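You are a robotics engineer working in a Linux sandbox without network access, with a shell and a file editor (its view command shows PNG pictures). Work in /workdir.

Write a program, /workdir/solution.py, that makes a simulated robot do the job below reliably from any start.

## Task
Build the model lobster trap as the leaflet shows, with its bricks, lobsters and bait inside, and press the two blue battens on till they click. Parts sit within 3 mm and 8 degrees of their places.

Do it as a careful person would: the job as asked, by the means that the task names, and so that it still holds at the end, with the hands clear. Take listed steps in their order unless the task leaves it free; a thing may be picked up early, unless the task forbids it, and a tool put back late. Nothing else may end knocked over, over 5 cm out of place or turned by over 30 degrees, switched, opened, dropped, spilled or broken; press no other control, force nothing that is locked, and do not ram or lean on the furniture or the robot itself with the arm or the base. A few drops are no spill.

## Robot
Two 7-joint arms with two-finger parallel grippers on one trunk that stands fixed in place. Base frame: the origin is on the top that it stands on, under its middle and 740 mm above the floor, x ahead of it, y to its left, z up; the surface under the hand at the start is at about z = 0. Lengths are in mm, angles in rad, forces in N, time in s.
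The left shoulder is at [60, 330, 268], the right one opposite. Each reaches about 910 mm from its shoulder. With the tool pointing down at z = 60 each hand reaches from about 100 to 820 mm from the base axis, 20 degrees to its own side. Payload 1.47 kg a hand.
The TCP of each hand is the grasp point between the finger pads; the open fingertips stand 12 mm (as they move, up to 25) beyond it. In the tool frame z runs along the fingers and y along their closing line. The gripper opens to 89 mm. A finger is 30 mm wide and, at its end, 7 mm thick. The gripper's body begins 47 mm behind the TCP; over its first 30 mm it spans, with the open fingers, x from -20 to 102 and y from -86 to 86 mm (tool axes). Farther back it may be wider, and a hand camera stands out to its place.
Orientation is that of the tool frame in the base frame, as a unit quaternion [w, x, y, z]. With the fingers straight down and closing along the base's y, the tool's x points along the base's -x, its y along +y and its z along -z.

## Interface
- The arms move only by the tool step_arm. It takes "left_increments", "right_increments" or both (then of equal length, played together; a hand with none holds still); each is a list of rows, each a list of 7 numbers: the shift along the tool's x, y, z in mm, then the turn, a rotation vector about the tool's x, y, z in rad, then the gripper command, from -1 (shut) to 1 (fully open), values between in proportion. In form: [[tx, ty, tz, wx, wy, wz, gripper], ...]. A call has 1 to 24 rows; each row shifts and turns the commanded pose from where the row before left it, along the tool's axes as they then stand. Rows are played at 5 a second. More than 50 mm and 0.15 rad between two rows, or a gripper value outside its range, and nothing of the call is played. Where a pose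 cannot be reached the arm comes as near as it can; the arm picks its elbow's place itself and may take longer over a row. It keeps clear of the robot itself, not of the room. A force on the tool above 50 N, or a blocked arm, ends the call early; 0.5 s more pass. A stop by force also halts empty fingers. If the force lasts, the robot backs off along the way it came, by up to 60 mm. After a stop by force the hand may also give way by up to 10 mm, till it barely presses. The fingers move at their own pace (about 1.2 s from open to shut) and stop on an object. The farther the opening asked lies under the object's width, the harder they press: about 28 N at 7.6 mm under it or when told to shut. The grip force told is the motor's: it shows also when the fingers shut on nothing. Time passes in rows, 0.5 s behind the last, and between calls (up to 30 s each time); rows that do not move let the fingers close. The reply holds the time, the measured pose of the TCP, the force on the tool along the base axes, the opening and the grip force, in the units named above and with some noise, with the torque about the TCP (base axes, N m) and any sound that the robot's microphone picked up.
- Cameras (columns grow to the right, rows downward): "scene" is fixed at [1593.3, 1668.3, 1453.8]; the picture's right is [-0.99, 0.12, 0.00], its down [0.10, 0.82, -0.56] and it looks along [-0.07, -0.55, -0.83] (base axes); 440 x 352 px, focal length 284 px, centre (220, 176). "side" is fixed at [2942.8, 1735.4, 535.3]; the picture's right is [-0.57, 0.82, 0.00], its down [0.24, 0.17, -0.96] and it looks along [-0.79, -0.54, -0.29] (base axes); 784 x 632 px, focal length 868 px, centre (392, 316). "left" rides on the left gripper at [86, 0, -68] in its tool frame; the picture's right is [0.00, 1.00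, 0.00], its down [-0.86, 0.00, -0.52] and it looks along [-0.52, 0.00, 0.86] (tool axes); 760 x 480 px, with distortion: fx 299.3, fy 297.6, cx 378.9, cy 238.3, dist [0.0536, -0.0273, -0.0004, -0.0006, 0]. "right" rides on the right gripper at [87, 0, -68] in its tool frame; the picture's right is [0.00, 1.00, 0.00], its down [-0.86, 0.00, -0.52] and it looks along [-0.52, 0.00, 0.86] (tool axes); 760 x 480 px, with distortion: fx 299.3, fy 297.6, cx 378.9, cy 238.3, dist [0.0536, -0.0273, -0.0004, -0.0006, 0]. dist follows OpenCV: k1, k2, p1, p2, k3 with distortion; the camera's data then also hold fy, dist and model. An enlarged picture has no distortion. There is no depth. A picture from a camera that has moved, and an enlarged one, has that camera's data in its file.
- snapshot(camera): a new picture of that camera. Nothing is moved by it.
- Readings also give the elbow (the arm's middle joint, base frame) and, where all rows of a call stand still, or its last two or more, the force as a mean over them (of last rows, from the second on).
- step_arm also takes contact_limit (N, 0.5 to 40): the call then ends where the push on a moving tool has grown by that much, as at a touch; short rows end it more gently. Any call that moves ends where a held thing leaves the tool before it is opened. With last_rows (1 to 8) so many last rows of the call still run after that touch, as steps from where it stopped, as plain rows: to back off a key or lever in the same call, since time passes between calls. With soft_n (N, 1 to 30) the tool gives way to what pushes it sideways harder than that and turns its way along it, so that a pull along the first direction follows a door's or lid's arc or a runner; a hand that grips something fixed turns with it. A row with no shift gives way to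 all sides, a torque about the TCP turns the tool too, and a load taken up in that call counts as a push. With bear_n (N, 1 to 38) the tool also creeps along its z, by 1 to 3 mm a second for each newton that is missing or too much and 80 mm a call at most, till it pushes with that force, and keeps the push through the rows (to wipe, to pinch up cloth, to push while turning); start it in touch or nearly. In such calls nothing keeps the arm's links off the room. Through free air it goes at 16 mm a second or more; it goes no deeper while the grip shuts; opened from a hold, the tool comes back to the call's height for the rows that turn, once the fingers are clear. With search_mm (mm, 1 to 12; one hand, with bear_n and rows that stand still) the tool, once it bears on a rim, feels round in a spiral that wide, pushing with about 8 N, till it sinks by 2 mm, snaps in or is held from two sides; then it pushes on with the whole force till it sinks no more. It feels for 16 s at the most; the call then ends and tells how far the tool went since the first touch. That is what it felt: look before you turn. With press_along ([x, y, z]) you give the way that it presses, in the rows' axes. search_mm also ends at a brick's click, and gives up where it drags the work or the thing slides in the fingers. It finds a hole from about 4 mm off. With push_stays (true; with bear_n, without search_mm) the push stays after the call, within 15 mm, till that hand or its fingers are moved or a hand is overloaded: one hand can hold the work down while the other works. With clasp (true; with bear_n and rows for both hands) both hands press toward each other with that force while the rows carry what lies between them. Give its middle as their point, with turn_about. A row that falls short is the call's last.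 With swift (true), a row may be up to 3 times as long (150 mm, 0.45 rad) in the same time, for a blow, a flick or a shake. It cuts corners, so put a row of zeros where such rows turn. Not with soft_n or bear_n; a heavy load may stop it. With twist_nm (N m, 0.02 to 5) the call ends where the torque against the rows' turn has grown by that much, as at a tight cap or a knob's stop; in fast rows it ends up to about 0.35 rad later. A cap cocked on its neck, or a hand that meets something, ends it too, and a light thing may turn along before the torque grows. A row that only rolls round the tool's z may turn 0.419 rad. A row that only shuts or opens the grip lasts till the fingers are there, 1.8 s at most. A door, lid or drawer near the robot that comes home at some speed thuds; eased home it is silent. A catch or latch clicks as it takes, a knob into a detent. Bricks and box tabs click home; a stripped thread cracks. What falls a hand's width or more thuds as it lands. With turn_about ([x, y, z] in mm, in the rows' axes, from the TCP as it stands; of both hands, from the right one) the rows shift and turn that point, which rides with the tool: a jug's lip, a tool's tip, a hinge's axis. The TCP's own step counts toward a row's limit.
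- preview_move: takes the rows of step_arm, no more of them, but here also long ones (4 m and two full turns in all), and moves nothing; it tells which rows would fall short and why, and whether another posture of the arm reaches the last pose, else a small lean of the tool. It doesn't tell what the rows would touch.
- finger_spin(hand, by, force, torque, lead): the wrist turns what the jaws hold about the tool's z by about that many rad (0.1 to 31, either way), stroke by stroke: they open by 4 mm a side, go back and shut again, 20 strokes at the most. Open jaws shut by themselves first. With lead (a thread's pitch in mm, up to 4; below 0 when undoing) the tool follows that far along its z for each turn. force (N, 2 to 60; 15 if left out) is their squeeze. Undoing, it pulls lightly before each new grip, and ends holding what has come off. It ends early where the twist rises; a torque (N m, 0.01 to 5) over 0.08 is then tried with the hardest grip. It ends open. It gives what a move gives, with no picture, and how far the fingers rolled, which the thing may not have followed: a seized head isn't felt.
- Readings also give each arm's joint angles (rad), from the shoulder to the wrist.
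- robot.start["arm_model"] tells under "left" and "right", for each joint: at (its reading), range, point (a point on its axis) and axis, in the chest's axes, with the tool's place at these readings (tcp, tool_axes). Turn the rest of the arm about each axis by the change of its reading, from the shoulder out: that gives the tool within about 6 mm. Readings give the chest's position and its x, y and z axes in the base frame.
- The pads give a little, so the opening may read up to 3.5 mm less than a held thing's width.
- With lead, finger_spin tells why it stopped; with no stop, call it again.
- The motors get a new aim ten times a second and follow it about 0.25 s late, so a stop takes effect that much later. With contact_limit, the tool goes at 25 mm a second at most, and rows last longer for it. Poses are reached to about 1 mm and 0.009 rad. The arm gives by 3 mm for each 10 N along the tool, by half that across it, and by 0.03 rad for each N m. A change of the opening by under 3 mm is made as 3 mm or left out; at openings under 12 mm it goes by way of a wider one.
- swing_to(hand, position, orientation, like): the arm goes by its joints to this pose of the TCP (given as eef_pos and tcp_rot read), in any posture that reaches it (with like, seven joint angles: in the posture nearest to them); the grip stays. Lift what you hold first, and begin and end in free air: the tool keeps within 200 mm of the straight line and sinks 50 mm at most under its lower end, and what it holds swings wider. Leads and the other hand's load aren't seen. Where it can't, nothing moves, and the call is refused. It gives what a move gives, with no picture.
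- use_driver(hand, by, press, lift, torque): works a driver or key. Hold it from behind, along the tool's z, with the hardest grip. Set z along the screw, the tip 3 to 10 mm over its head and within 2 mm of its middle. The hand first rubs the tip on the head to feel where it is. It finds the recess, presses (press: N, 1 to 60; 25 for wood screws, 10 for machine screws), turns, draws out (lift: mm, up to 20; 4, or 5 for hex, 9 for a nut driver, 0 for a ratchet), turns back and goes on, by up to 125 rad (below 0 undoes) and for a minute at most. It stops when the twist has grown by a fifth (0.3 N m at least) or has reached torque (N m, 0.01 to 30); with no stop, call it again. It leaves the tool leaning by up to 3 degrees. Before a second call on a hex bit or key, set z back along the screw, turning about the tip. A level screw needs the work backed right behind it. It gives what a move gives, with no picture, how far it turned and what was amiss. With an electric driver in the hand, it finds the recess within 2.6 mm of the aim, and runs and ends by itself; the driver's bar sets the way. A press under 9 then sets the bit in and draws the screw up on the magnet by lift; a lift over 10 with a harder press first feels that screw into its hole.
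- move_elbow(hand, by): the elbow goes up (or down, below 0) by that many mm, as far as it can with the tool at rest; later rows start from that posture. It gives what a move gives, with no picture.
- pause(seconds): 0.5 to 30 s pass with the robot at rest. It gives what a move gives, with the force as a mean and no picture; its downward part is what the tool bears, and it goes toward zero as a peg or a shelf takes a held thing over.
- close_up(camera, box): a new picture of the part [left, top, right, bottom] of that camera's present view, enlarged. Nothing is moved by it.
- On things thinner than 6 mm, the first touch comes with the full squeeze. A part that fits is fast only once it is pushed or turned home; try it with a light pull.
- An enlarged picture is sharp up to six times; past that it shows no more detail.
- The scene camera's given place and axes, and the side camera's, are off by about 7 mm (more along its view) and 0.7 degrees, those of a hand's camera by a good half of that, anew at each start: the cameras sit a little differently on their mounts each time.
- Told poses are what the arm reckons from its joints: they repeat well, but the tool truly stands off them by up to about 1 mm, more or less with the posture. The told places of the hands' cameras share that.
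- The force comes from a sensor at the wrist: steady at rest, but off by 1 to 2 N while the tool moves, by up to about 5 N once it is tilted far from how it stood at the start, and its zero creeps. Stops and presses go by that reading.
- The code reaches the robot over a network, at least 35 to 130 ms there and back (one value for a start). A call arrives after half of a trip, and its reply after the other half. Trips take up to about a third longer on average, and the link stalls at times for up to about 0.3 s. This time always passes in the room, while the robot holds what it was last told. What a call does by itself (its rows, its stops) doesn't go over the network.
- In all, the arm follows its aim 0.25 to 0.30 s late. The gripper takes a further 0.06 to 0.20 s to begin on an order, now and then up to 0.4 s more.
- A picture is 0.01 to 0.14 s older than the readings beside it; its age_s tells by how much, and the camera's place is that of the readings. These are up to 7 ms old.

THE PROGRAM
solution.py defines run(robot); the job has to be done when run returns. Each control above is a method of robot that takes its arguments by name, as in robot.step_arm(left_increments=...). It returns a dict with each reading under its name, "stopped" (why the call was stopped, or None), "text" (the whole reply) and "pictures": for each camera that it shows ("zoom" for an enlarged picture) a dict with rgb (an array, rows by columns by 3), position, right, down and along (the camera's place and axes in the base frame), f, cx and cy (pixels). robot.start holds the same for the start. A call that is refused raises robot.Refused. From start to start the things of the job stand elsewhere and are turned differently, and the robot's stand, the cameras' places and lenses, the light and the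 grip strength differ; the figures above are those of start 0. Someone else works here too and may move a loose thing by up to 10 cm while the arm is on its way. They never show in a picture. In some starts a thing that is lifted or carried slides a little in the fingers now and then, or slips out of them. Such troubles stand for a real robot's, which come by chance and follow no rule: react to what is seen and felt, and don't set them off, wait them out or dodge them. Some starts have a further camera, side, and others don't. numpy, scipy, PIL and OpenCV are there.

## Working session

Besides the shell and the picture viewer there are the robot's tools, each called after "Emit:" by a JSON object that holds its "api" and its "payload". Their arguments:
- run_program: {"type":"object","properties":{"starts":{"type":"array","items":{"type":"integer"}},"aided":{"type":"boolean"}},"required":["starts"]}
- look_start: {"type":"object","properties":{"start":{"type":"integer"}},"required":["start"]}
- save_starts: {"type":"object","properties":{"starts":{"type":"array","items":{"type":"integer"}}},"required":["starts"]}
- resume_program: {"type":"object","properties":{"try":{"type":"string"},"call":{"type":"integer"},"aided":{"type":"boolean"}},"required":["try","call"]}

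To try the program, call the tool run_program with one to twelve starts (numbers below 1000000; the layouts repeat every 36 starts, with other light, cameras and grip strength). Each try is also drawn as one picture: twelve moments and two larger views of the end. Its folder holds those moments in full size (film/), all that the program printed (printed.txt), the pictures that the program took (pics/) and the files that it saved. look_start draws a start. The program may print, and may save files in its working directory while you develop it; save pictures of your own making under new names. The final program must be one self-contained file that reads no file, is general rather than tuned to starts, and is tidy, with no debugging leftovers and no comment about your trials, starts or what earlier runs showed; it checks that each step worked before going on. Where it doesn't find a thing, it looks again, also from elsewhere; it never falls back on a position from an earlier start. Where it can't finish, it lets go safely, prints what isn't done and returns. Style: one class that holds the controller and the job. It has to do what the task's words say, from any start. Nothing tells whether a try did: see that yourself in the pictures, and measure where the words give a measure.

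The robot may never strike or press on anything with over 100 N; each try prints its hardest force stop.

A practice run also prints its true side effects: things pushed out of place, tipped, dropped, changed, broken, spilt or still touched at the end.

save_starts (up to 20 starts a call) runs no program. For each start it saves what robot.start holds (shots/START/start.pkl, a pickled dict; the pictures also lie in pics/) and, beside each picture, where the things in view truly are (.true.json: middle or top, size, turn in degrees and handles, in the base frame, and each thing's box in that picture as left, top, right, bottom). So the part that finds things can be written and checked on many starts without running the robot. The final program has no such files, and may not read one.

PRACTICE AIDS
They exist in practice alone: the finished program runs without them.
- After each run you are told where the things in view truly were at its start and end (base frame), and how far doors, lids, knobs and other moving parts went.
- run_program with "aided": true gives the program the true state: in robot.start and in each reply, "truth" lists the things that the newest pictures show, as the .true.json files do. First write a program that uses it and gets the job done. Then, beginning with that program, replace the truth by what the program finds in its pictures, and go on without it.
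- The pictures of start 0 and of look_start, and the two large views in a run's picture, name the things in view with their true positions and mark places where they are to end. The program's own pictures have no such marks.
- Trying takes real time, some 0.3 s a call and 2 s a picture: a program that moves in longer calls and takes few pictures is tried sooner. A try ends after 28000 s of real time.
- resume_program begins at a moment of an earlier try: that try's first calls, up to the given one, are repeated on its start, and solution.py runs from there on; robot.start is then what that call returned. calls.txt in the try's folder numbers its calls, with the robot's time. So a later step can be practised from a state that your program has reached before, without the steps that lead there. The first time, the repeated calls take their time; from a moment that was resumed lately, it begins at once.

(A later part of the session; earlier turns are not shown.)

```bash
cd /workdir && sed -n 441,900p src/f_job.py
```

```text
            if thing.sort.name in FIXTURES and self.missing(thing.sort.name):
                self.things.append(thing)
        doubtful = self.gather(scenes, PARTS, least, True)
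        if doubtful and least == SURE:
            self.review(middle_of(doubtful[0]), doubtful[0].sort.shape.radius + 55, 4, (SEEN + SURE) / 2)

    def refit(self, thing, views, shift):
        """Corrects a standing thing's place from views, and tells whether they show it there."""
        fit = fit_pose(thing.sort.shape, thing.pose, views, self.screens(middle_of(thing), thing),
                       standing_doubt(thing.sort, thing.pose, shift, False))
        if grade(fit) > SEEN:
            thing.pose = fit.pose
        return grade(fit) > SEEN

    def refind(self, thing, views):
        """The same for a thing that may have shifted or tipped in any way."""
        form, others = thing.sort.shape, self.screens(middle_of(thing), thing)
        fit = settle(thing.sort, fit_pose(form, thing.pose, views, others, free_doubt(form, thing.pose, 3)), views, others)
        thing.pose = fit.pose
        return grade(fit) > SURE

    def search(self, name):
        """Looks all over the table, from near the last trouble outward, till no part of a name is missing."""
        spots = [np.array([x, y, 0.0]) for x in (270, 560) for y in (-460, -150, 150, 460) if self.inset((x, y)) > -100]
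        for count in (3, 4):
            for spot in sorted(spots, key=lambda each: np.linalg.norm(each - self.focus)):
                if self.missing(name):
                    self.review(spot, count=count)
        if self.missing(name):
            raise DeadEnd(f"a {name} isn't to be found")

    # ------------------------------------------------------------ choosing how to move a part

    def stance(self, thing, where, among=None):
        grounds = grounds_at(self.bodies(thing), apply(where, thing.sort.shape.middle))
        return stance(thing.sort, where, grounds, self.tall(), self.arm, self.shunned, among)

    def table_room(self, thing):
        """For each cell of the table, how far it is from the table's edge and from anything but one thing."""
        rows, columns = self.bare_table.shape
        heights = relief(self.bodies(thing) + [(TRUNK, pose())], REACH.min(0) + 760, 760, CELL, 0).heights[:columns, :rows]
        return cv2.distanceTransform(np.uint8(self.bare_table.T & (heights == 0)), cv2.DIST_L2, 5) * CELL

    def free_spots(self, thing, axes, room, hands):
        """For each hand, the two best poses in its reach in which a part that is turned so would lie on the bare table.
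        Each comes with the room round it."""
        form, spots = thing.sort.shape, []
        points, half = (thinned(form.edges[:, :3], 120) - form.middle) @ axes.T, int(form.radius / CELL) + 1
        footprint = np.zeros((2 * half + 1,) * 2, np.uint8)
        footprint[tuple(np.rint(points[:, :2] / CELL).astype(int).T + half)] = 1
        room = cv2.erode(room, footprint, borderValue=0).ravel()[self.bare_table.T.ravel()]
        places, height = REACH.min(0) + CELL * np.argwhere(self.bare_table.T), -((form.corners - form.middle) @ axes[2]).min()
        for hand in hands:
            merits = np.minimum(room, 70) - 500 * (room < 10)
            merits -= 0.2 * np.abs(np.linalg.norm(places - self.arm[hand].points[0, :2], axis=1) - 430)
            for _ in range(2):
                best = np.argmax(merits)
                spots.append((placed(thing.sort, axes, np.r_[places[best], height]), room[best]))
                merits[np.linalg.norm(places - places[best], axis=1) < 100] = -np.inf
        return spots

    def layings(self, thing, take, turns, drop):
        """Transfers that let a part go a little above the bare table in one of some turns; in batches, the best spots first."""
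        room, hands = self.table_room(thing), sorted(HANDS, key=lambda each: -HANDS[each] * middle_of(thing)[1])
        for spots in zip(*(self.free_spots(thing, axes, room, hands) for axes in turns)):
            stances = [self.stance(thing, shifted(where, Z * drop), take) for where, around in spots if around >= 10]
            yield [plan for each in stances for plan in islice(transfers(thing.sort, take, each, HANDS), 1)]

    def handover(self, thing, take, give):
        """Two transfers that bring a part to its goal by way of the other hand, or None."""
        pairs = []
        for giver, side in HANDS.items():
            for yaw in (0, -0.5, 0.5):
                via = self.stance(thing, placed(thing.sort, turn(Z * yaw) @ turn(X * side * np.pi / 4), MEETING))
                seconds = list(islice(transfers(thing.sort, via, give, [other(giver)]), 0, 150, 3))
                pairs += islice(([first, second] for first in islice(transfers(thing.sort, take, via, [giver]), 0, 200, 4)
                                 for second in seconds if hands_apart(first, second)), 1)
        return min(pairs, key=lambda pair: pair[0].cost + pair[1].cost, default=None)

    def detour(self, thing, take, give):
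        """A transfer that lays a part on a free spot, turned so that it can be brought to its goal from there; or None.
        Failing that, one that lets it tip over there."""
        sort, spins = thing.sort, [turn(Z * k * np.pi / 4) for k in range(8)]
        for drop in (0, 8):
            for firsts in self.layings(thing, take, [spin @ rest[:3, :3] for spin in spins for rest in sort.rests], drop):
                options = [(first.cost + 1.5 * second.cost, first) for first in firsts for second in islice(
                    transfers(sort, self.stance(thing, shifted(first.goal, -Z * drop), give), give, HANDS), 1)]
                if options:
                    return [min(options, key=lambda option: option[0])[1]]
        for tilt in (0.6, 1.25):
            leans = [turn(axis * tilt) @ sort.rests[0][:3, :3] for axis in (X, -X, Y, -Y)[:2 if sort.shape.radius > 60 else 4]]
            for firsts in self.layings(thing, take, [spin @ lean for spin in spins for lean in leans], 9):
                if firsts:
                    return [min(firsts, key=lambda first: first.cost)]
        return None

    def choose(self, sort, goal):
        """The next part of a sort, its transfers, and whether they end at the goal. Stray parts go first."""
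        for stray in (True, False):
            things, options = [thing for thing in self.loose(sort.name) if thing.stray == stray], []
            gives = [self.stance(thing, goal) for thing in things]
            for thing, give in zip(things, gives):
                options += [(thing, plan) for plan in islice(transfers(sort, self.stance(thing, thing.pose, give), give, HANDS), 1)]
            if options:
                thing, plan = min(options, key=lambda option: option[1].cost)
                return thing, [plan], True
            for thing, give in zip(things, gives):
                take = self.stance(thing, thing.pose)
                plans = self.handover(thing, take, give) if sort.shape.radius > 60 else None
                plans = plans or self.detour(thing, take, give)
                if plans:
                    return thing, plans, len(plans) == 2
        self.focus = middle_of(self.loose(sort.name)[0])
        raise Setback(f"the fingers can't get at the {sort.name}")

    # ------------------------------------------------------------ taking a part

    def standoff(self, thing, plan):
        """How far the hand has to be backed from a hold for its fingers to be clear of the part."""
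        way = (backed(plan.tool, 1) - plan.tool)[:3, 3]
        fingers = apply(thing.pose @ plan.flip @ plan.hold, hand_points(plan.opening, plan.opening)[0])
        return max((corners_of(thing) @ way).max() + 10 - (fingers @ way).min(), 15)

    def seize(self, thing, plan, check):
        """Goes down onto the planned hold, with a last check of the part's place on the way, and shuts the fingers."""
        hand, above = plan.hand, self.standoff(thing, plan)

        def approach(distance, step=5.0):
            return self.feel_to(hand, backed(thing.pose @ plan.flip @ plan.hold, distance), step)

        if not approach(above):
            raise Setback(f"something is in the way to the {thing.sort.name}")
        check()
        if not (approach(above - 6) and approach(0, 3.5)):
            raise Setback(f"the fingers don't get round the {thing.sort.name}")
        self.set_fingers(hand, 0)
        gap = self.readings[hand + "_finger_gap"]
        if not max(plan.width - 5, 2) < gap < plan.width + 2.5:
            self.set_fingers(hand, plan.opening)
            raise Setback(f"the fingers didn't get hold of the {thing.sort.name}")
        thing.stray = True
        self.load = Record(hand=hand, thing=thing, pose=invert(plan.hold), gap=gap, width=plan.width, seat=None, tries=0,
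                           origin=self.tool(hand) @ invert(plan.hold))

    def pick(self, thing, plan, watched):
        """Takes a part up. If its goal is to be watched, the other hand goes there first."""
        hand, planned, self.focus = plan.hand, thing.pose, middle_of(thing)

        def check(shift=1.5):
            if not self.refit(thing, [self.look(hand, corners_of(thing, 25))], shift) or \
                    pose_gap(thing.sort, thing.pose, planned) > 8:
                raise Setback(f"the {thing.sort.name} isn't where it was")

        self.shunned.append(plan.tool)
        self.opening[hand] = plan.opening
        self.travel(hand, self.lifted(hand, backed(plan.tool, self.standoff(thing, plan))))
        if watched:
            self.watch(other(hand), thing.sort, plan.goal, plan.hold)
        check(3)
        self.seize(thing, plan, check)
        self.shunned.pop()
        self.rise(hand)

    def hand_over(self, first, second):
        """Passes the carried part to the other hand."""
        load, thing, form = self.load, self.load.thing, self.load.thing.sort.shape

        def check():
            sigma = doubt(thing.pose, 1.5, 1.5, 0.01, 0.01, form.middle)
            fit = fit_pose(form, thing.pose, [self.look(second.hand, corners_of(thing, 25))], [], sigma)
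            thing.pose = fit.pose if grade(fit) > SEEN else thing.pose

        self.shunned.append(second.tool)
        self.travel(first.hand, first.goal @ invert(load.pose))
        self.opening[second.hand] = second.opening
        self.travel(second.hand, backed(second.tool, 120))
        thing.pose = self.tool(first.hand) @ load.pose
        if not self.fit_load([self.look(each, corners_of(thing, 25)) for each in HANDS]):
            raise Setback(f"the {thing.sort.name} isn't to be seen in the hand")
        thing.pose, second.flip = self.tool(first.hand) @ load.pose, invert(first.goal) @ second.tool @ invert(second.hold)
        self.seize(thing, second, check)
        self.shunned.pop()
        self.load.origin = self.free_spots(thing, second.goal[:3, :3], self.table_room(thing), [second.hand])[0][0]
        self.set_fingers(first.hand, slack_opening(first.width))
        self.retreat(first.hand)

    def fetch(self, sort, seat):
        """Gets a part of a sort into a hand, held so that it can go into the seat."""
        for _ in range(4):
            self.search(sort.name)
            thing, plans, final = self.choose(sort, self.floor.pose @ seat)
            self.pick(thing, plans[0], final and len(plans) == 1)
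            if len(plans) == 2:
                self.hand_over(*plans)
            if final:
                self.load.seat = invert(self.floor.pose) @ plans[-1].goal
                return
            self.set_down(plans[0].goal)
            self.review(self.focus, sort.shape.radius + 90)
        raise Setback(f"the {sort.name} doesn't come to lie so that it can be fitted")

    # ------------------------------------------------------------ setting a part down

    def faces(self, hand, point):
        """Whether a hand's camera has a point well in view."""
        x, y, z = apply(invert(self.aim[hand] @ CAMERA), point)
        return abs(x) < 0.4 * z and -0.3 * z < y < 0.22 * z and z < 600 and self.gap(hand) > 80

    def watch(self, hand, sort, goal, hold):
        """Puts a hand's camera where it tells most about a part that the other hand holds over its goal.
        Tells whether there is such a place."""
        worker, point, tool = other(hand), apply(goal, sort.shape.middle), goal @ hold
        stack = np.array([shifted(tool, Z * z) for z in (0, 60, 130)])
        joints = np.vstack([postures(self.arm[worker], stack)[0], self.joints(worker)])
        others = self.balls(worker, joints).reshape(-1, 4)
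        tools, joints, room = self.viewpoints(hand, point, (330, 390, 470, 560), (35, 50), others)
        efforts = np.abs(joints - self.joints(hand)).max(1) / 25 + np.maximum(0, 0.5 - room)
        if self.faces(hand, point) and ball_gap(self.balls(hand, self.joints(hand)[None]), others)[0] > 30:
            tools, efforts = np.concatenate([tools, self.aim[hand][None]]), np.r_[efforts, -0.15]
        if not len(tools):
            return False
        efforts += sum(np.linalg.norm((tools - failed)[:, :3, 3], axis=1) < 100 for failed in self.shunned)
        part, tool = (shifted(each, Z * (sort.entry + 8)) for each in (goal, tool))
        screens = [(hand_shape(self.gap(worker)), tool, 1.5), (CAMERA_SHAPE, tool, 3)] + self.screens(point)
        known = np.linalg.inv(held_doubt(sort, tool, invert(hold), 3, 2))
        known = known.T @ known + insight(sort.shape, part, (tool @ CAMERA)[:3, 3], screens)
        levers = np.array([np.c_[np.eye(3), np.cross(np.eye(3), corner).T][:2] for corner in thinned(sort.shape.corners, 12)])
        doubts = [np.trace(levers @ np.linalg.inv(known + insight(sort.shape, part, eye, screens)) @ levers.transpose(0, 2, 1),
                           axis1=1, axis2=2).mean() for eye in (tools @ CAMERA)[:, :3, 3]]
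        best = np.argmin(0.5 * np.log(doubts) + efforts)
        if best < len(joints):
            self.opening[hand] = OPEN
            self.travel(hand, tools[best])
        return True

    def fit_trap(self, views, shift, start):
        others = self.screens(start[:3, 3], *self.built())
        if self.load:
            others.append((self.load.thing.sort.shape, self.tool(self.load.hand) @ self.load.pose, 2))
        sigma = doubt(start, shift, min(shift, 1), shift / 200, min(shift, 1) / 300, self.assembly.middle)
        return fit_pose(self.assembly, start, views, others, sigma)

    def fit_load(self, views):
        """Measures how the part sits between the fingers, and tells whether the views show it."""
        load, tool = self.load, self.tool(self.load.hand)
        sort, screens, best = load.thing.sort, self.screens(tool[:3, 3]), None
        for slide, aside in ((0.7, 0.9), (4, 1.2), (12, 8)):
            if best is None or slide < 10 or grade(best) < SURE:
                fit = fit_pose(sort.shape, tool @ load.pose, views, screens, held_doubt(sort, tool, load.pose, slide, aside))
                best = fit if best is None or grade(fit) > grade(best) + 0.04 else best
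        if grade(best) > SEEN:
            load.pose = invert(tool) @ best.pose
        return grade(best) > SEEN

    def link_views(self, views):
        """Fits the trap in the views of both hands. Gives the move that takes the second view to agree with the first."""
        second = self.fit_trap(views[1:], 4, self.floor.pose)
        first = self.fit_trap(views[:1], 2, second.pose)
        if min(first.share, second.share) < 0.3:
            raise Setback("the trap isn't where it was")
        link = first.pose @ invert(second.pose)
        views[1].pose = link @ views[1].pose
        self.move_floor(first.pose)
        return link, first.pose

    def release(self):
        load, self.load = self.load, None
        load.thing.pose = self.tool(load.hand) @ load.pose
        self.focus = middle_of(load.thing)
        self.set_fingers(load.hand, slack_opening(load.width))
        self.retreat(load.hand)

    def set_down(self, goal):
        """Lowers the carried part onto a place till it touches, and lets it go."""
        hand, tool = self.load.hand, goal @ invert(self.load.pose)
        self.travel(hand, self.lifted(hand, tool))
        if self.feel_to(hand, shifted(tool, Z * 14)):
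            self.feel_to(hand, shifted(tool, -Z * 1.5), 2.5, 4)
        self.release()

    def insert(self):
        """Lowers the carried part into its seat, steering by both cameras, and lets it go."""
        load, self.focus = self.load, middle_of(self.floor)
        hand, thing, sort, seat = load.hand, load.thing, load.thing.sort, load.seat
        load.tries += 1
        self.travel(hand, self.lifted(hand, self.floor.pose @ seat @ invert(load.pose)))
        if not self.watch(other(hand), sort, self.floor.pose @ seat, invert(load.pose)):
            raise Setback("there is no place to watch from")
        thing.pose = self.tool(hand) @ load.pose
        views = [self.look(each, np.vstack([corners_of(thing, 15), corners_of(self.floor, 15)])) for each in (hand, other(hand))]
        link, trap = self.link_views(views)
        if not self.fit_load(views):
            raise Setback(f"the {sort.name} isn't to be seen in the hand")
        for attempt in range(3):
            if not self.feel_to(hand, shifted(trap @ seat @ invert(load.pose), Z * (sort.entry + 8))):
                raise Setback(f"something is in the way of the {sort.name}")
            thing.pose = self.tool(hand) @ load.pose
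            points = np.vstack([corners_of(thing, 30), corners_of(Record(sort=sort, pose=trap @ seat), 50)])
            views = [self.look(each, points) for each in (hand, other(hand))]
            views[1].pose = link @ views[1].pose
            fit = self.fit_trap(views, 1.5, trap)
            if fit.share < 0.3 or not self.fit_load(views):
                raise Setback(f"the {sort.name} or the trap has moved")
            trap = fit.pose
            self.move_floor(trap)
            if self.lower(trap @ seat @ invert(load.pose), attempt > 0):
                return self.release()
        self.shunned.append(self.aim[other(hand)])
        raise Setback(f"the {sort.name} doesn't go into its seat")

    def lower(self, goal, feel_round):
        """Brings the tool down to a pose and tells whether the carried part has gone home; if not, it is eased off."""
        hand, sort = self.load.hand, self.load.thing.sort
        enough = 4 if sort.name == "batten" else 2

        def short():
            return self.tool(hand)[2, 3] - goal[2, 3]

        self.feel_to(hand, shifted(goal, Z * (sort.entry + 2.5)), 2.5)
        self.feel_to(hand, shifted(goal, -Z * 1.5), 2.5, 6)
        if feel_round and short() > enough:
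            self.send(hand, np.zeros((4, 6)), bear_n=8, search_mm=3, press_along=(-goal[2, :3]).tolist())
            self.aim[hand] = self.tool(hand)
        if enough - 0.5 < short() < sort.entry - 2:
            self.feel_to(hand, shifted(goal, -Z * 14), 1.5, 12)
        if short() < enough:
            return True
        self.play(hand, glide(self.aim[hand], shifted(self.aim[hand], Z * 5), 2.5))
        return False

    def confirm(self, hand, thing, seat):
        """Checks with both cameras that a part sits in its seat."""
        sort = thing.sort
        thing.pose = self.floor.pose @ seat
        views = [self.look(each, corners_of(thing, 70)) for each in (hand, other(hand))]
        start = self.link_views(views)[1] @ seat
        fit = fit_pose(sort.shape, start, views, self.screens(middle_of(thing), thing),
                       doubt(start, 2, 2.5, 2 / sort.shape.radius, 3 / sort.shape.radius, sort.shape.middle))
        thing.pose = fit.pose
        if grade(fit) < SEEN or not seated(sort, fit.pose, start):
            raise Setback(f"the {sort.name} doesn't sit in its seat")

    def press(self, batten):
        """Presses on a batten with the shut fingertips, ever harder, till it clicks."""
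        self.focus, along = middle_of(batten), batten.pose[:3, 0] * (1, 1, 0)
        tools = np.array([pose(self.focus + Z * (5 + tip_depth(0)), DOWN, np.arctan2(along[1], along[0]) + half)
                          for half in (0, np.pi)])
        costs = {(hand, k): cost + np.linalg.norm((self.aim[hand] - tools[k]) / (1, 1, 1, 100))
                 for hand in HANDS for k, cost in enumerate(reach_costs(self.arm[hand], tools, self.tall()))}
        hand, k = min(costs, key=costs.get)
        self.set_fingers(hand, 0)
        for offset in (0, -36, 36):
            tool = shifted(tools[k], along * offset)
            self.travel(hand, self.lifted(hand, shifted(tool, Z * 16)))
            self.feel_to(hand, shifted(tool, Z * 5))
            self.feel_to(hand, shifted(tool, -Z * 14), 2, 6)
            for _ in range(12):
                if not self.clicked and np.linalg.norm(self.readings[hand + "_ft_force"]) < 41:
                    self.play(hand, [shifted(self.aim[hand], -Z * 3)] * 2)
            self.play(hand, glide(self.aim[hand], shifted(self.tool(hand), Z * 10), 5))
            self.rise(hand)
            if self.clicked:
                return
        raise Setback("the batten doesn't click")

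    # ------------------------------------------------------------ the job

    def fit_in(self, sort, seat):
        """One attempt to get a part of a sort into a seat."""
        present = [thing for thing in self.loose(sort.name)
                   if not self.load and seated(sort, thing.pose, self.floor.pose @ seat)]
        if not present:
            if not self.load:
                self.fetch(sort, seat)
            hand, present = self.load.hand, [self.load.thing]
            self.insert()
            if not (sort.name == "batten" and self.clicked):
                self.confirm(hand, present[0], seat)
        if sort.name == "batten" and not self.clicked:
            self.press(present[0])
        present[0].seat, present[0].pose = seat, self.floor.pose @ seat
        if sort.shape.colours == WOOD:
            self.assembly = joined([(each.sort.shape, invert(self.floor.pose) @ each.pose) for each in self.built()])

    def clear_hands(self, keep):
        """Brings both hands up; a carried part goes back over the place it came from, and down there unless it is kept."""
        for hand in sorted(HANDS, key=self.carries):
            self.aim[hand] = self.tool(hand)
            self.rise(hand) if self.carries(hand) else self.retreat(hand)
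        if self.load and keep:
            self.travel(self.load.hand, self.lifted(self.load.hand, self.load.origin @ invert(self.load.pose)))
        elif self.load:
            trouble = self.focus
            self.set_down(self.load.origin)
            self.review(self.focus)
            self.focus = trouble

    def recover(self):
        self.clear_hands(self.load is not None and self.load.seat is not None and self.load.tries < 3)
        if self.bare_table is not None:
            self.review(self.focus)

    def persist(self, action, *arguments):
        """Tries an action again and again, with a fresh look after each setback."""
        trouble = None
        for _ in range(ATTEMPTS):
            try:
                if trouble:
                    self.recover()
                return action(*arguments)
            except Setback as setback:
                trouble = setback
        raise DeadEnd(str(trouble))

    def stand_back(self):
        self.clear_hands(False)
        for hand in HANDS:
            self.opening[hand] = OPEN
            self.park(hand)

    def build(self):
        tasks = [(KINDS[name], seat) for name in PARTS for seat in KINDS[name].seats]
        try:
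            self.persist(self.survey)
            while tasks:
                self.clicked, self.shunned = False, []
                self.persist(self.fit_in, *tasks[0])
                del tasks[0]
        except DeadEnd as reason:
            print(f"Stopped because {reason}. Not fitted: {', '.join(sort.name for sort, _ in tasks)}.")
        try:
            self.persist(self.stand_back)
        except DeadEnd as reason:
            print(f"The hands couldn't be parked because {reason}.")


def run(robot):
    TrapBuilder(robot).build()
```

```bash
cd /workdir && cat rp.py sm.sh lg.sh t20.py t_all.py t_plan.py; ls runs/019_start19 | head -30; head -c 5000 runs/019_start19/log.txt
```

```text
"offline access to a run: R=Run('010_start0'); R.view(n); R.fits[k]; R.show(k)"
import sys,pickle,json,glob,time
exec(''.join(open('/workdir/src/'+f+'.py').read() for f in 'a_geom b_parts c_arm d_sight e_plan f_job'.split()))
np.set_printoptions(precision=2,suppress=True,linewidth=170); cv2.setNumThreads(1)
class Run:
    def __init__(s,name):
        s.dir='/workdir/runs/'+name; s.files=sorted(glob.glob(s.dir+'/pics/*_zoom.png'),key=lambda f:int(f.split('/')[-1].split('_')[0])); s.meta={}; s.fits=[]; s.poses={}
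        U=pickle.Unpickler(open(s.dir+'/fits.pkl','rb'))
        try:
            while 1:
                r=U.load()
                if isinstance(r,tuple): s.fits.append(r); s.poses.update({x[0]:x[1] for x in r[2] if x[0] not in s.poses})
                else: s.meta[r.n]=r
        except (EOFError,pickle.UnpicklingError): pass
        s.files=s.files[len(s.files)-len(s.meta):]
    def view(s,n,where=None,cast=(0,0)):
        m=s.meta[n]; rgb=cv2.imread(s.files[n])[:,:,::-1].copy(); v=view_of(dict(m.picture,rgb=rgb),m.blockers); v.rgb=rgb; v.n=n; v.cast=cast
        v.hand=min(zip(HANDS,m.blockers),key=lambda b:np.linalg.norm((b[1][1]@CAMERA-v.told)[:3,3]))[0]
        v.pose=where if where is not None else s.poses.get(n,v.told); return v
    def state(s,k=None):
        fs=sorted(glob.glob(s.dir+'/state*.pkl'),key=lambda f:int(f.split('state')[-1][:-4])); d=pickle.load(open(fs[0] if k is None else s.dir+'/state%d.pkl'%k,'rb'))
        b=TrapBuilder.__new__(TrapBuilder); b.arm,b.mount,b.aim,b.opening,b.load=d['arm'],d['mount'],d['aim'],d['opening'],None
        b.bare_table=np.unpackbits(d['bare'])[:np.prod(d['bshape'])].reshape(d['bshape'])>0
        b.table=d.get('table')
        b.focus,b.shunned,b.clicked=MEETING,[],False; b.readings=d.get('readings') or fake_readings(b)
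        b.things=[Record(sort=KINDS[t[0]],pose=t[1],seat=t[2],stray=t[3:]==(True,)) for t in d['things']]; b.floor=next(t for t in b.things if t.sort.name=='floor')
        b.assembly=joined([(t.sort.shape,invert(b.floor.pose)@t.pose) for t in b.built()]); return b
    def args(s,k):
        form,start,vs,others,sigma,f=s.fits[k]; return form,start,[s.view(*x) for x in vs],others,sigma
    def show(s,*ks):
        ims=[]
        for k in ks:
            form,start,vs,others,sigma=s.args(k); ims+=[draw(v,[(form,s.fits[k][5].pose)],others) for v in vs]
        montage(ims)
def fake_readings(b):
    r={}
    for h in HANDS:
        x,y,z,w=Rotation.from_matrix(b.aim[h][:3,:3]).as_quat()
        r.update({h+'_tcp_rot':[w,x,y,z],h+'_eef_pos':b.aim[h][:3,3],h+'_joint angles':postures(b.arm[h],b.aim[h][None])[0][0],h+'_finger_gap':b.opening[h]})
    return r
def draw(view,items,others=(),col=(0,255,0)):
    im=view.rgb[:,:,::-1].copy()
    for form,where in items:
        idx=visible_edges(view,form,where,list(others)+[(f,w,-.25) for f,w in items if w is not where],5000)
        for p in project(view,apply(where,form.edges[idx,:3]))[0]: cv2.circle(im,tuple(int(round(c*16)) for c in p),12,col,-1,cv2.LINE_AA,4)
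    cv2.putText(im,str(view.n),(5,20),0,.7,(0,255,255),2); return im
def montage(ims,cols=2,out='/workdir/v/a.png'):
    cols=min(cols,len(ims)); ims=ims+[0*ims[0]]*(-len(ims)%cols); im=np.vstack([np.hstack(ims[i:i+cols]) for i in range(0,len(ims),cols)])
    cv2.imwrite(out,im if im.shape[1]<1600 else cv2.resize(im,None,fx=1520/im.shape[1],fy=1520/im.shape[1],interpolation=cv2.INTER_AREA))
if __name__=='__main__':
    R=Run(sys.argv[1])
    if sys.argv[2]=='v': montage([draw(R.view(int(n)),[]) for n in sys.argv[3:]])
    else: R.show(*map(int,sys.argv[2:]))
#!/bin/bash
# sm.sh RUNPREFIX : setbacks and oddities per start
for d in runs/$1_start*; do echo "== $d $(tail -1 $d/log.txt | cut -c1-60) done $(grep -c DONE $d/log.txt) retries $(grep -c 'lower.*True' $d/log.txt)"; grep "SETBACK\|FORCED\|Error\|hand_over\|set_down\|leant\|stopped in.*force on the tool was\|blocked\|thud" $d/log.txt | sed 's/  */ /g' | cut -c1-${2:-150} | head -${3:-12}; done
lg () 
{ 
    awk -v a=$2 -v b=$3 '$1>=a && $1<=b' runs/$1/log.txt | grep -v "#[0-9]" | sed 's/  */ /g; s/^\([0-9]*\) [0-9]* [0-9]* [0-9]*/\1/; s/ e \[[^]]*\] F \[[^]]*\]//' | cut -c1-${4:-170}
}
"replay the survey's stock-taking offline"
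from acc import *
for run in sys.argv[1:]:
    R=Run(run); f=sorted(glob.glob(R.dir+'/state*.pkl'),key=lambda f:int(f.split('state')[-1][:-4]))[0]; d=pickle.load(open(f,'rb')); b=R.state(); t0=time.process_time()
    L=open(R.dir+'/log.txt').read().split('STATE')[0]; sets=sorted(set(re.findall(r'locate .*lath \[([\d, ]+)\]',L))); scenes=[]
    trays=b.loose('tray'); b.forget([t for t in b.loose() if t.sort.name!='leaflet'])
    for s in sets:
        vs=[R.view(int(n)) for n in s.split(',')]
        for v in vs: v.pose=twisted(v.told,b.mount[v.hand]); v.cast=d['cast'][v.hand]
        mid=np.mean([v.pose[:3,3] for v in vs],0); tray=min(trays,key=lambda t:np.linalg.norm(middle_of(t)-mid)); scenes.append((vs,b.area_round(middle_of(tray),340)))
    b.gather(scenes,PARTS); out=[]
    for t in b.loose():
        if t.sort.seats:
            m=true_mid(R,[v.n for s in scenes for v in s[0]],t.sort.name,middle_of(t))
            if m is None and t.sort.name!='batten' or m is not None and np.linalg.norm((m-middle_of(t))[:2])>3: out.append('%s %s %s'%(t.sort.name,middle_of(t).round(),m))
    print(run,'missing',[n for n in PARTS for k in range(b.missing(n))],out,'%.0fs'%(time.process_time()-t0),flush=True)
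"t_all.py RUN.. : plan the whole job offline from the first state"
from t_plan import *
for run in sys.argv[1:]:
    b=Run(run).state(); out=[]
    for name in PARTS:
        for seat in KINDS[name].seats:
            sort=KINDS[name]
            if not b.loose(name): out.append(name+' MISSING'); continue
            for n in range(4):
                try: thing,plans,final=b.choose(sort,b.floor.pose@seat)
                except Setback as e: out.append(name+' FAIL'); final=None; break
                out.append('%s:%s'%(name[:3],'+'.join('%s%.1f'%(p.hand[0],p.cost) for p in plans))+('' if final else '>'))
                thing.pose=plans[-1].goal; thing.stray=True
                if final: thing.seat=seat; break
    print(run,*out)
from rp import *
def show(b,name,k=0):
    sort=KINDS[name]; t0=time.process_time()
    try: thing,plans,final=b.choose(sort,b.floor.pose@sort.seats[k])
    except Setback as e: print(name,'SETBACK',e,'%.1fs'%(time.process_time()-t0)); return
    for p in plans: print(name,p.hand,round(p.cost,2),p.width,p.opening,middle_of(thing).round(),'z',p.tool[:3,2],'to',apply(p.goal,sort.shape.middle).round(),'z',(p.goal@p.hold)[:3,2],final,'%.1fs'%(time.process_time()-t0))
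    return thing,plans,final
if __name__=='__main__':
    b=Run(sys.argv[1]).state(int(sys.argv[2]))
    for t in b.things: print(t.sort.name,middle_of(t).round(),t.pose[:3,2],t.pose[:3,0],t.seat is not None)
    show(b,sys.argv[3],int(sys.argv[4]) if len(sys.argv)>4 else 0)
calls.txt
film
film.png
fits.pkl
log.txt
pics
printed.txt
solution.py
state46.pkl
truth0.pkl
truth1.pkl
truth10.pkl
truth100.pkl
truth101.pkl
truth102.pkl
truth103.pkl
truth104.pkl
truth105.pkl
truth106.pkl
truth107.pkl
truth108.pkl
truth109.pkl
truth11.pkl
truth110.pkl
truth111.pkl
truth112.pkl
truth113.pkl
truth114.pkl
truth115.pkl
truth116.pkl
0 0 1 0  survey
1 3 1 3   > step l 10  [387.4 252.8 372.6] e [ 0.1  0.  -0.1] F [-0.2 -0.1 -0.3] g 88.9 q3 -0.68 q7 -2.47 L9329 
2 6 1 6   > step r 11  [ 432.3 -163.6  372.9] e [ 0.4  0.  -0.5] F [ 0.  -0.1  0. ] g 88.9 q3 -0.82 q7 -2.48 L9317 
2 6 1 6   swing left [405.92 335.88 398.43]
3 12 1 15    > swin l 0  [405.8 335.5 398.5] e [-18.5  82.8 -25.7] F [-0.3  0.1 -0.3] g 88.9 q3 -0.03 q7 2.61 L9296 
3 12 1 15   swing right [ 405.92 -335.88  398.43]
4 18 1 25    > swin r 0  [ 406.2 -335.6  398.1] e [  26.1 -172.   -25.2] F [ 0.  -0.3  0. ] g 88.9 q3 -0.04 q7 2.62 L9296 
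5 20 1 28   > step l 6  [405.8 335.5 398.4] e [-0.1 -0.4 -0. ] F [-0.4  0.1 -0.3] g 88.9 q3 -0.03 q7 2.61 L9296 
7 24 1 39   > step l 16  [557.9 369.5 398.3] e [0.2 0.4 0.2] F [ 0.3 -0.6 -0.2] g 88.9 q3 -0.12 q7 1.12 L9305 
9 28 1 48   > step l 17  [599.3 212.6 398.5] e [-0.1  0.1 -0.1] F [-0.1 -0.3  0.4] g 88.9 q3 -0.05 q7 -0.37 L9310 
11 32 1 56   > step l 17  [442.5 170.7 398.8] e [ 0.   0.1 -0.4] F [-1.  -0.1 -0.4] g 88.9 q3 -0.05 q7 -1.86 L9299 
12 32 1 59   park left
13 36 1 63    > step l 14  [380.2 520.3 380.1] e [-0.3 -0.2 -0.1] F [-0.4  0.   0. ] g 88.9 q3 -0.39 q7 -1.97 L9310 
14 38 1 65   > step r 6  [ 406.2 -335.5  398.1] e [-0.5  0.1  0.2] F [ 0.1 -0.4  0.2] g 88.9 q3 -0.04 q7 2.62 L9296 
16 42 1 75   > step r 16  [ 557.3 -369.6  398.6] e [ 0.1  0.2 -0.1] F [ 0.1  0.1 -0.1] g 88.9 q3 -0.13 q7 1.13 L9305 
18 46 1 83   > step r 17  [ 599.6 -212.6  398. ] e [-0.   0.1  0.4] F [ 0.2 -0.2 -0.3] g 88.9 q3 -0.06 q7 -0.38 L9310 
20 50 1 91   > step r 17  [ 443.1 -170.5  398.6] e [-0.2  0.5 -0.2] F [ 0.2 -0.1  0.2] g 88.9 q3 -0.06 q7 -1.85 L9299 
21 50 1 93   park right
22 54 1 99    > step r 14  [ 379.6 -520.3  380.2] e [-0.3 -0.4 -0.2] F [ 0.  -0.1 -0.1] g 88.9 q3 -0.36 q7 -1.98 L9309 
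22 54 4 103   locate #0 floor [0, 1, 2, 3, 4, 5, 6, 7] 0.47/0.96[505. -39.  23.]
22 54 5 105   mount [-3.83  0.89  1.88  0.96 -0.44 -0.07] [-1.8   0.88  4.76 -7.43 -2.16 -2.65] [503.8  -40.12  23.  ] [ 0.07 -0.03] [ 0.06 -0.03]
22 54 8 112   locate #1 leaflet [0, 1, 2, 3, 4, 5, 6, 7] 0.80/0.65[191.  -9. 135.]
22 54 11 118   locate #2 tray [0, 1, 2, 3, 4, 5, 6, 7] 0.75/0.76[530. 261.   9.] 0.66/0.66[ 520. -337.    9.]
22 54 11 118   inspect [503.8  -40.12  23.  ] 160 2 
23 68 11 134    > step l 21  [473.4 -92.5 196.7] e [0.3 0.1 0.1] F [-0.9  0.2  0. ] g 88.9 q3 0.29 q7 -1.35 L49 
25 74 11 142    > step l 24  [550.3  -1.  196.6] e [ 0.5 -0.1  0.2] F [ 0.2 -0.5  0.2] g 88.9 q3 -0.20 q7 1.36 L57 
26 75 11 145    > step l 2  [550.1  -1.2 196.7] e [ 0.2 -0.1  0.1] F [ 0.3 -0.4  0.1] g 88.9 q3 -0.20 q7 1.36 L57 
27 75 11 147   inspect [503.8  -40.12  23.  ] 160 2 
27 75 11 147    park left False 
28 80 11 152     > step l 19  [379.2 520.3 380.4] e [ 0.7 -0.5 -0.4] F [-0.1  0.1 -0.1] g 88.9 q3 -0.64 q7 1.83 L78 
29 81 11 155     > move l 0 23.042467047417517 [379.3 520.4 380. ] e [ 0.7 -0.4  0. ] F [-0.1 -0.1 -0.3] g 88.9 q3 -0.48 q7 1.74 L68 
30 85 11 161    > step r 19  [492.7  19.1 196.3] e [-0.1 -0.6  0.4] F [ 0.1 -0.2 -0.3] g 88.9 q3 0.25 q7 -1.15 L73 
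32 91 11 171    > step r 24  [533.8 -92.6 196.7] e [0.2 0.3 0.1] F [-0.1  0.1 -0.3] g 88.9 q3 -0.11 q7 1.64 L85 
33 92 11 173    > step r 2  [533.8 -92.4 196.8] e [ 0.   0.2 -0.1] F [-0.2  0.  -0.1] g 88.9 q3 -0.11 q7 1.64 L85 
34 92 13 176   mount [-3.81  1.54  2.7   1.95 -0.39  0.31] [ -1.85  -0.84   5.01 -10.84  -2.15  -2.65] [503.59 -40.25  23.  ] [ 0.07 -0.03] [ 0.06 -0.03]
34 92 13 176   inspect [529.88 261.01   9.22] 230
35 96 13 182    > step l 10  [508.2 378.3 294.3] e [-0.1 -1.  -0.1] F [-0.1  0.3 -0.2] g 88.9 q3 -0.28 q7 1.78 L63 
37 101 13 196    > step l 21  [641.6 220.4 294.4] e [-0.5 -0.1 -0.3] F [-0.1 -0.2 -0.2] g 88.9 q3 -0.09 q7 -0.20 L52 
39 105 13 208    > step l 18  [470.  157.6 294.2] e [0.1 0.2 0. ] F [-0.2  0.4 -0.3] g 88.9 q3 0.05 q7 -1.81 L64 
40 105 13 211   inspect [ 519.53 -336.58    8.76] 230
41 109 13 215    > step r 14  [ 459.6 -440.1  293.5] e [0.2 0.1 0.3] F [-0.3  0.  -0.3] g 88.9 q3 -0.39 q7 2.01 L88 
43 114 13 222    > step r 21  [ 638.5 -336.4  293.7] e [-0.5 -0.2 -0. ] F [ 0.3 -0.1 -0.3] g 88.9 q3 -0.39 q7 -0.08 L71 
45 119 14 231    > step r 21  [ 459.3 -232.9  293.3] e [ 0.4 -0.3  0.5] F [-0.5 -0.1  0.1] g 88.9 q3 -0.24 q7 -1.93 L96 
46 119 14 234   locate #3 bead [12, 13, 14] 0.59/0.16[548. 306.  32.]
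46 119 14 234   locate #4 bead [15, 16, 17] 0.06/0.00[ 493. -221.   32.] 0.06/0.00[ 481. -450.   32.]
46 119 16 237   locate #5 lobster [12, 13, 14] 0.76/0.97[646. 292.  21.] 0.72/0.89[642. 182.  21.]
46 119 17 238   locate  lobster [15, 16, 17] 
46 119 18 240   locate #6 brick [12, 13, 14] 0.84/0.95[552. 141.  27.] 0.84/0.94[569. 249.  27.] 0.37/0.84[645. 174.  12.]
46 119 20 242   locate #7 brick [15, 16, 17] 0.13/0.00[ 626. -243.   26.] 0.12/0.00[ 600. -301.   27.] 0.12/0.00[ 596. -436.   28.]
46 119 21 244   locate #8 side panel [12, 13, 14] 0.22/0.85[731. 282.  52.] 0.21/0.97[738. 346.  52.]
46 119 22 247   locate #9 side panel [15, 16, 17] 0.80/0.80[ 428. -332.
```

```bash
cd /workdir && grep "locate" runs/019_start19/log.txt | sed 's/  */ /g' | cut -c1-220 | sed -n 4,40p; python rp.py 019_start19 v 12 13 15 16
```

```text
46 119 14 234 locate #3 bead [12, 13, 14] 0.59/0.16[548. 306. 32.]
46 119 14 234 locate #4 bead [15, 16, 17] 0.06/0.00[ 493. -221. 32.] 0.06/0.00[ 481. -450. 32.]
46 119 16 237 locate #5 lobster [12, 13, 14] 0.76/0.97[646. 292. 21.] 0.72/0.89[642. 182. 21.]
46 119 17 238 locate lobster [15, 16, 17] 
46 119 18 240 locate #6 brick [12, 13, 14] 0.84/0.95[552. 141. 27.] 0.84/0.94[569. 249. 27.] 0.37/0.84[645. 174. 12.]
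46 119 20 242 locate #7 brick [15, 16, 17] 0.13/0.00[ 626. -243. 26.] 0.12/0.00[ 600. -301. 27.] 0.12/0.00[ 596. -436. 28.]
46 119 21 244 locate #8 side panel [12, 13, 14] 0.22/0.85[731. 282. 52.] 0.21/0.97[738. 346. 52.]
46 119 22 247 locate #9 side panel [15, 16, 17] 0.80/0.80[ 428. -332. 51.] 0.54/0.84[ 378. -330. 52.] 0.16/0.78[ 732. -387. 52.]
46 119 23 249 locate #10 end frame [12, 13, 14] 0.73/0.68[444. 253. 61.] 0.69/0.70[441. 163. 61.] 0.49/0.92[443. 208. 61.]
46 119 24 251 locate #11 end frame [15, 16, 17] 0.24/0.92[ 733. -420. 61.]
46 119 24 252 locate #12 net frame [12, 13, 14] 0.65/0.91[442. 163. 53.] 0.63/0.94[443. 208. 53.]
46 119 25 254 locate #13 net frame [15, 16, 17] 0.41/0.62[ 377. -358. 53.]
46 119 27 257 locate #14 lath [12, 13, 14] 0.35/0.99[738. 426. 30.] 0.29/0.98[737. 299. 30.] 0.26/0.65[389. 208. 30.] 0.16/0.79[738. 153. 30.]
46 119 28 261 locate #15 lath [15, 16, 17] 0.72/0.40[ 486. -335. 30.] 0.55/0.20[ 577. -340. 30.] 0.52/0.11[ 532. -338. 30.] 0.35/0.54[ 432. -329. 30.] 0.33/0.98[ 737. -458. 30.]
46 119 31 269 locate #16 buoy [12, 13, 14] 0.82/0.98[558. 463. 15.] 0.51/0.94[232. 123. 55.]
46 119 32 278 locate #17 buoy [15, 16, 17] 0.16/0.97[ 616. -389. 34.]
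46 119 34 286 locate #18 batten [12, 13, 14] 0.79/0.97[448. 363. 25.] 0.78/0.90[446. 313. 24.]
46 119 36 293 locate #19 batten [15, 16, 17] 0.15/0.00[ 536. -278. 29.] 0.14/0.00[ 529. -398. 29.] 0.12/0.00[ 582. -280. 30.]
46 119 36 294 locate #20 bead [12, 13, 14] 0.59/0.16[548. 306. 32.]
46 119 37 296 locate #21 bead [15, 16, 17] 0.07/0.00[ 630. -229. 32.] 0.05/0.00[ 573. -454. 32.]
46 119 37 300 locate #22 end frame [12, 13, 14] 0.51/0.91[443. 208. 61.] 0.20/0.96[734. 373. 61.]
46 119 38 304 locate #23 end frame [15, 16, 17] 0.20/0.97[ 734. -449. 61.] 0.18/0.96[ 734. -314. 61.]
46 119 40 312 locate #24 lath [12, 13, 14] 0.33/0.96[737. 404. 30.] 0.29/0.98[737. 299. 30.] 0.17/0.53[389. 210. 30.] 0.16/0.79[738. 153. 30.]
46 119 41 320 locate #25 lath [15, 16, 17] 0.55/0.20[ 577. -340. 30.] 0.52/0.11[ 532. -338. 30.] 0.33/0.98[ 737. -458. 30.] 0.26/0.97[ 737. -275. 30.]
46 119 41 322 locate #26 bead [12, 13, 14] 0.59/0.16[548. 306. 32.]
46 119 42 324 locate #27 bead [15, 16, 17] 0.07/0.00[ 630. -229. 32.] 0.05/0.00[ 573. -454. 32.]
46 119 44 332 locate #28 lath [12, 13, 14] 0.35/0.99[738. 426. 30.] 0.29/0.98[737. 299. 30.] 0.16/0.79[738. 153. 30.] 0.13/0.32[415. 209. 30.]
46 119 45 340 locate #29 lath [15, 16, 17] 0.55/0.20[ 577. -340. 30.] 0.52/0.11[ 532. -338. 30.] 0.33/0.98[ 737. -458. 30.] 0.26/0.97[ 737. -275. 30.]
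46 119 47 350 locate #30 tray [12, 13, 14] 0.84/0.92[530. 261. 9.]
46 119 49 358 locate #31 tray [15, 16, 17] 0.68/0.76[ 520. -337. 9.]
52 161 49 397 locate #35 bead [18, 19, 20] 0.05/0.00[ 536. -221. 32.] 0.04/0.00[ 629. -227. 32.]
52 161 55 412 locate #36 lath [18, 19, 20] 0.64/0.32[ 578. -340. 30.] 0.38/0.86[ 493. -203. 30.] 0.24/0.96[518. -28. 30.] 0.23/0.84[ 737. -190. 30.] 0.23/0.90[507. -31. 30.]
60 184 59 453 locate #41 bead [21, 22, 23, 24] 0.05/0.00[ 630. -229. 32.]
60 184 64 457 locate #43 lath [21, 22, 23, 24] 0.60/0.20[ 578. -340. 30.] 0.40/0.98[ 735. -433. 30.] 0.35/0.97[ 735. -313. 30.] 0.42/0.00[ 352. -331. 30.]
60 184 68 461 locate #45 bead [21, 22, 23, 24] 0.05/0.00[ 630. -229. 32.]
60 184 72 466 locate #47 lath [21, 22, 23, 24] 0.60/0.20[ 578. -340. 30.] 0.40/0.98[ 735. -433. 30.] 0.42/0.00[ 352. -331. 30.]
60 184 77 471 locate #49 bead [21, 22, 23, 24] 0.05/0.00[ 630. -229. 32.]
```

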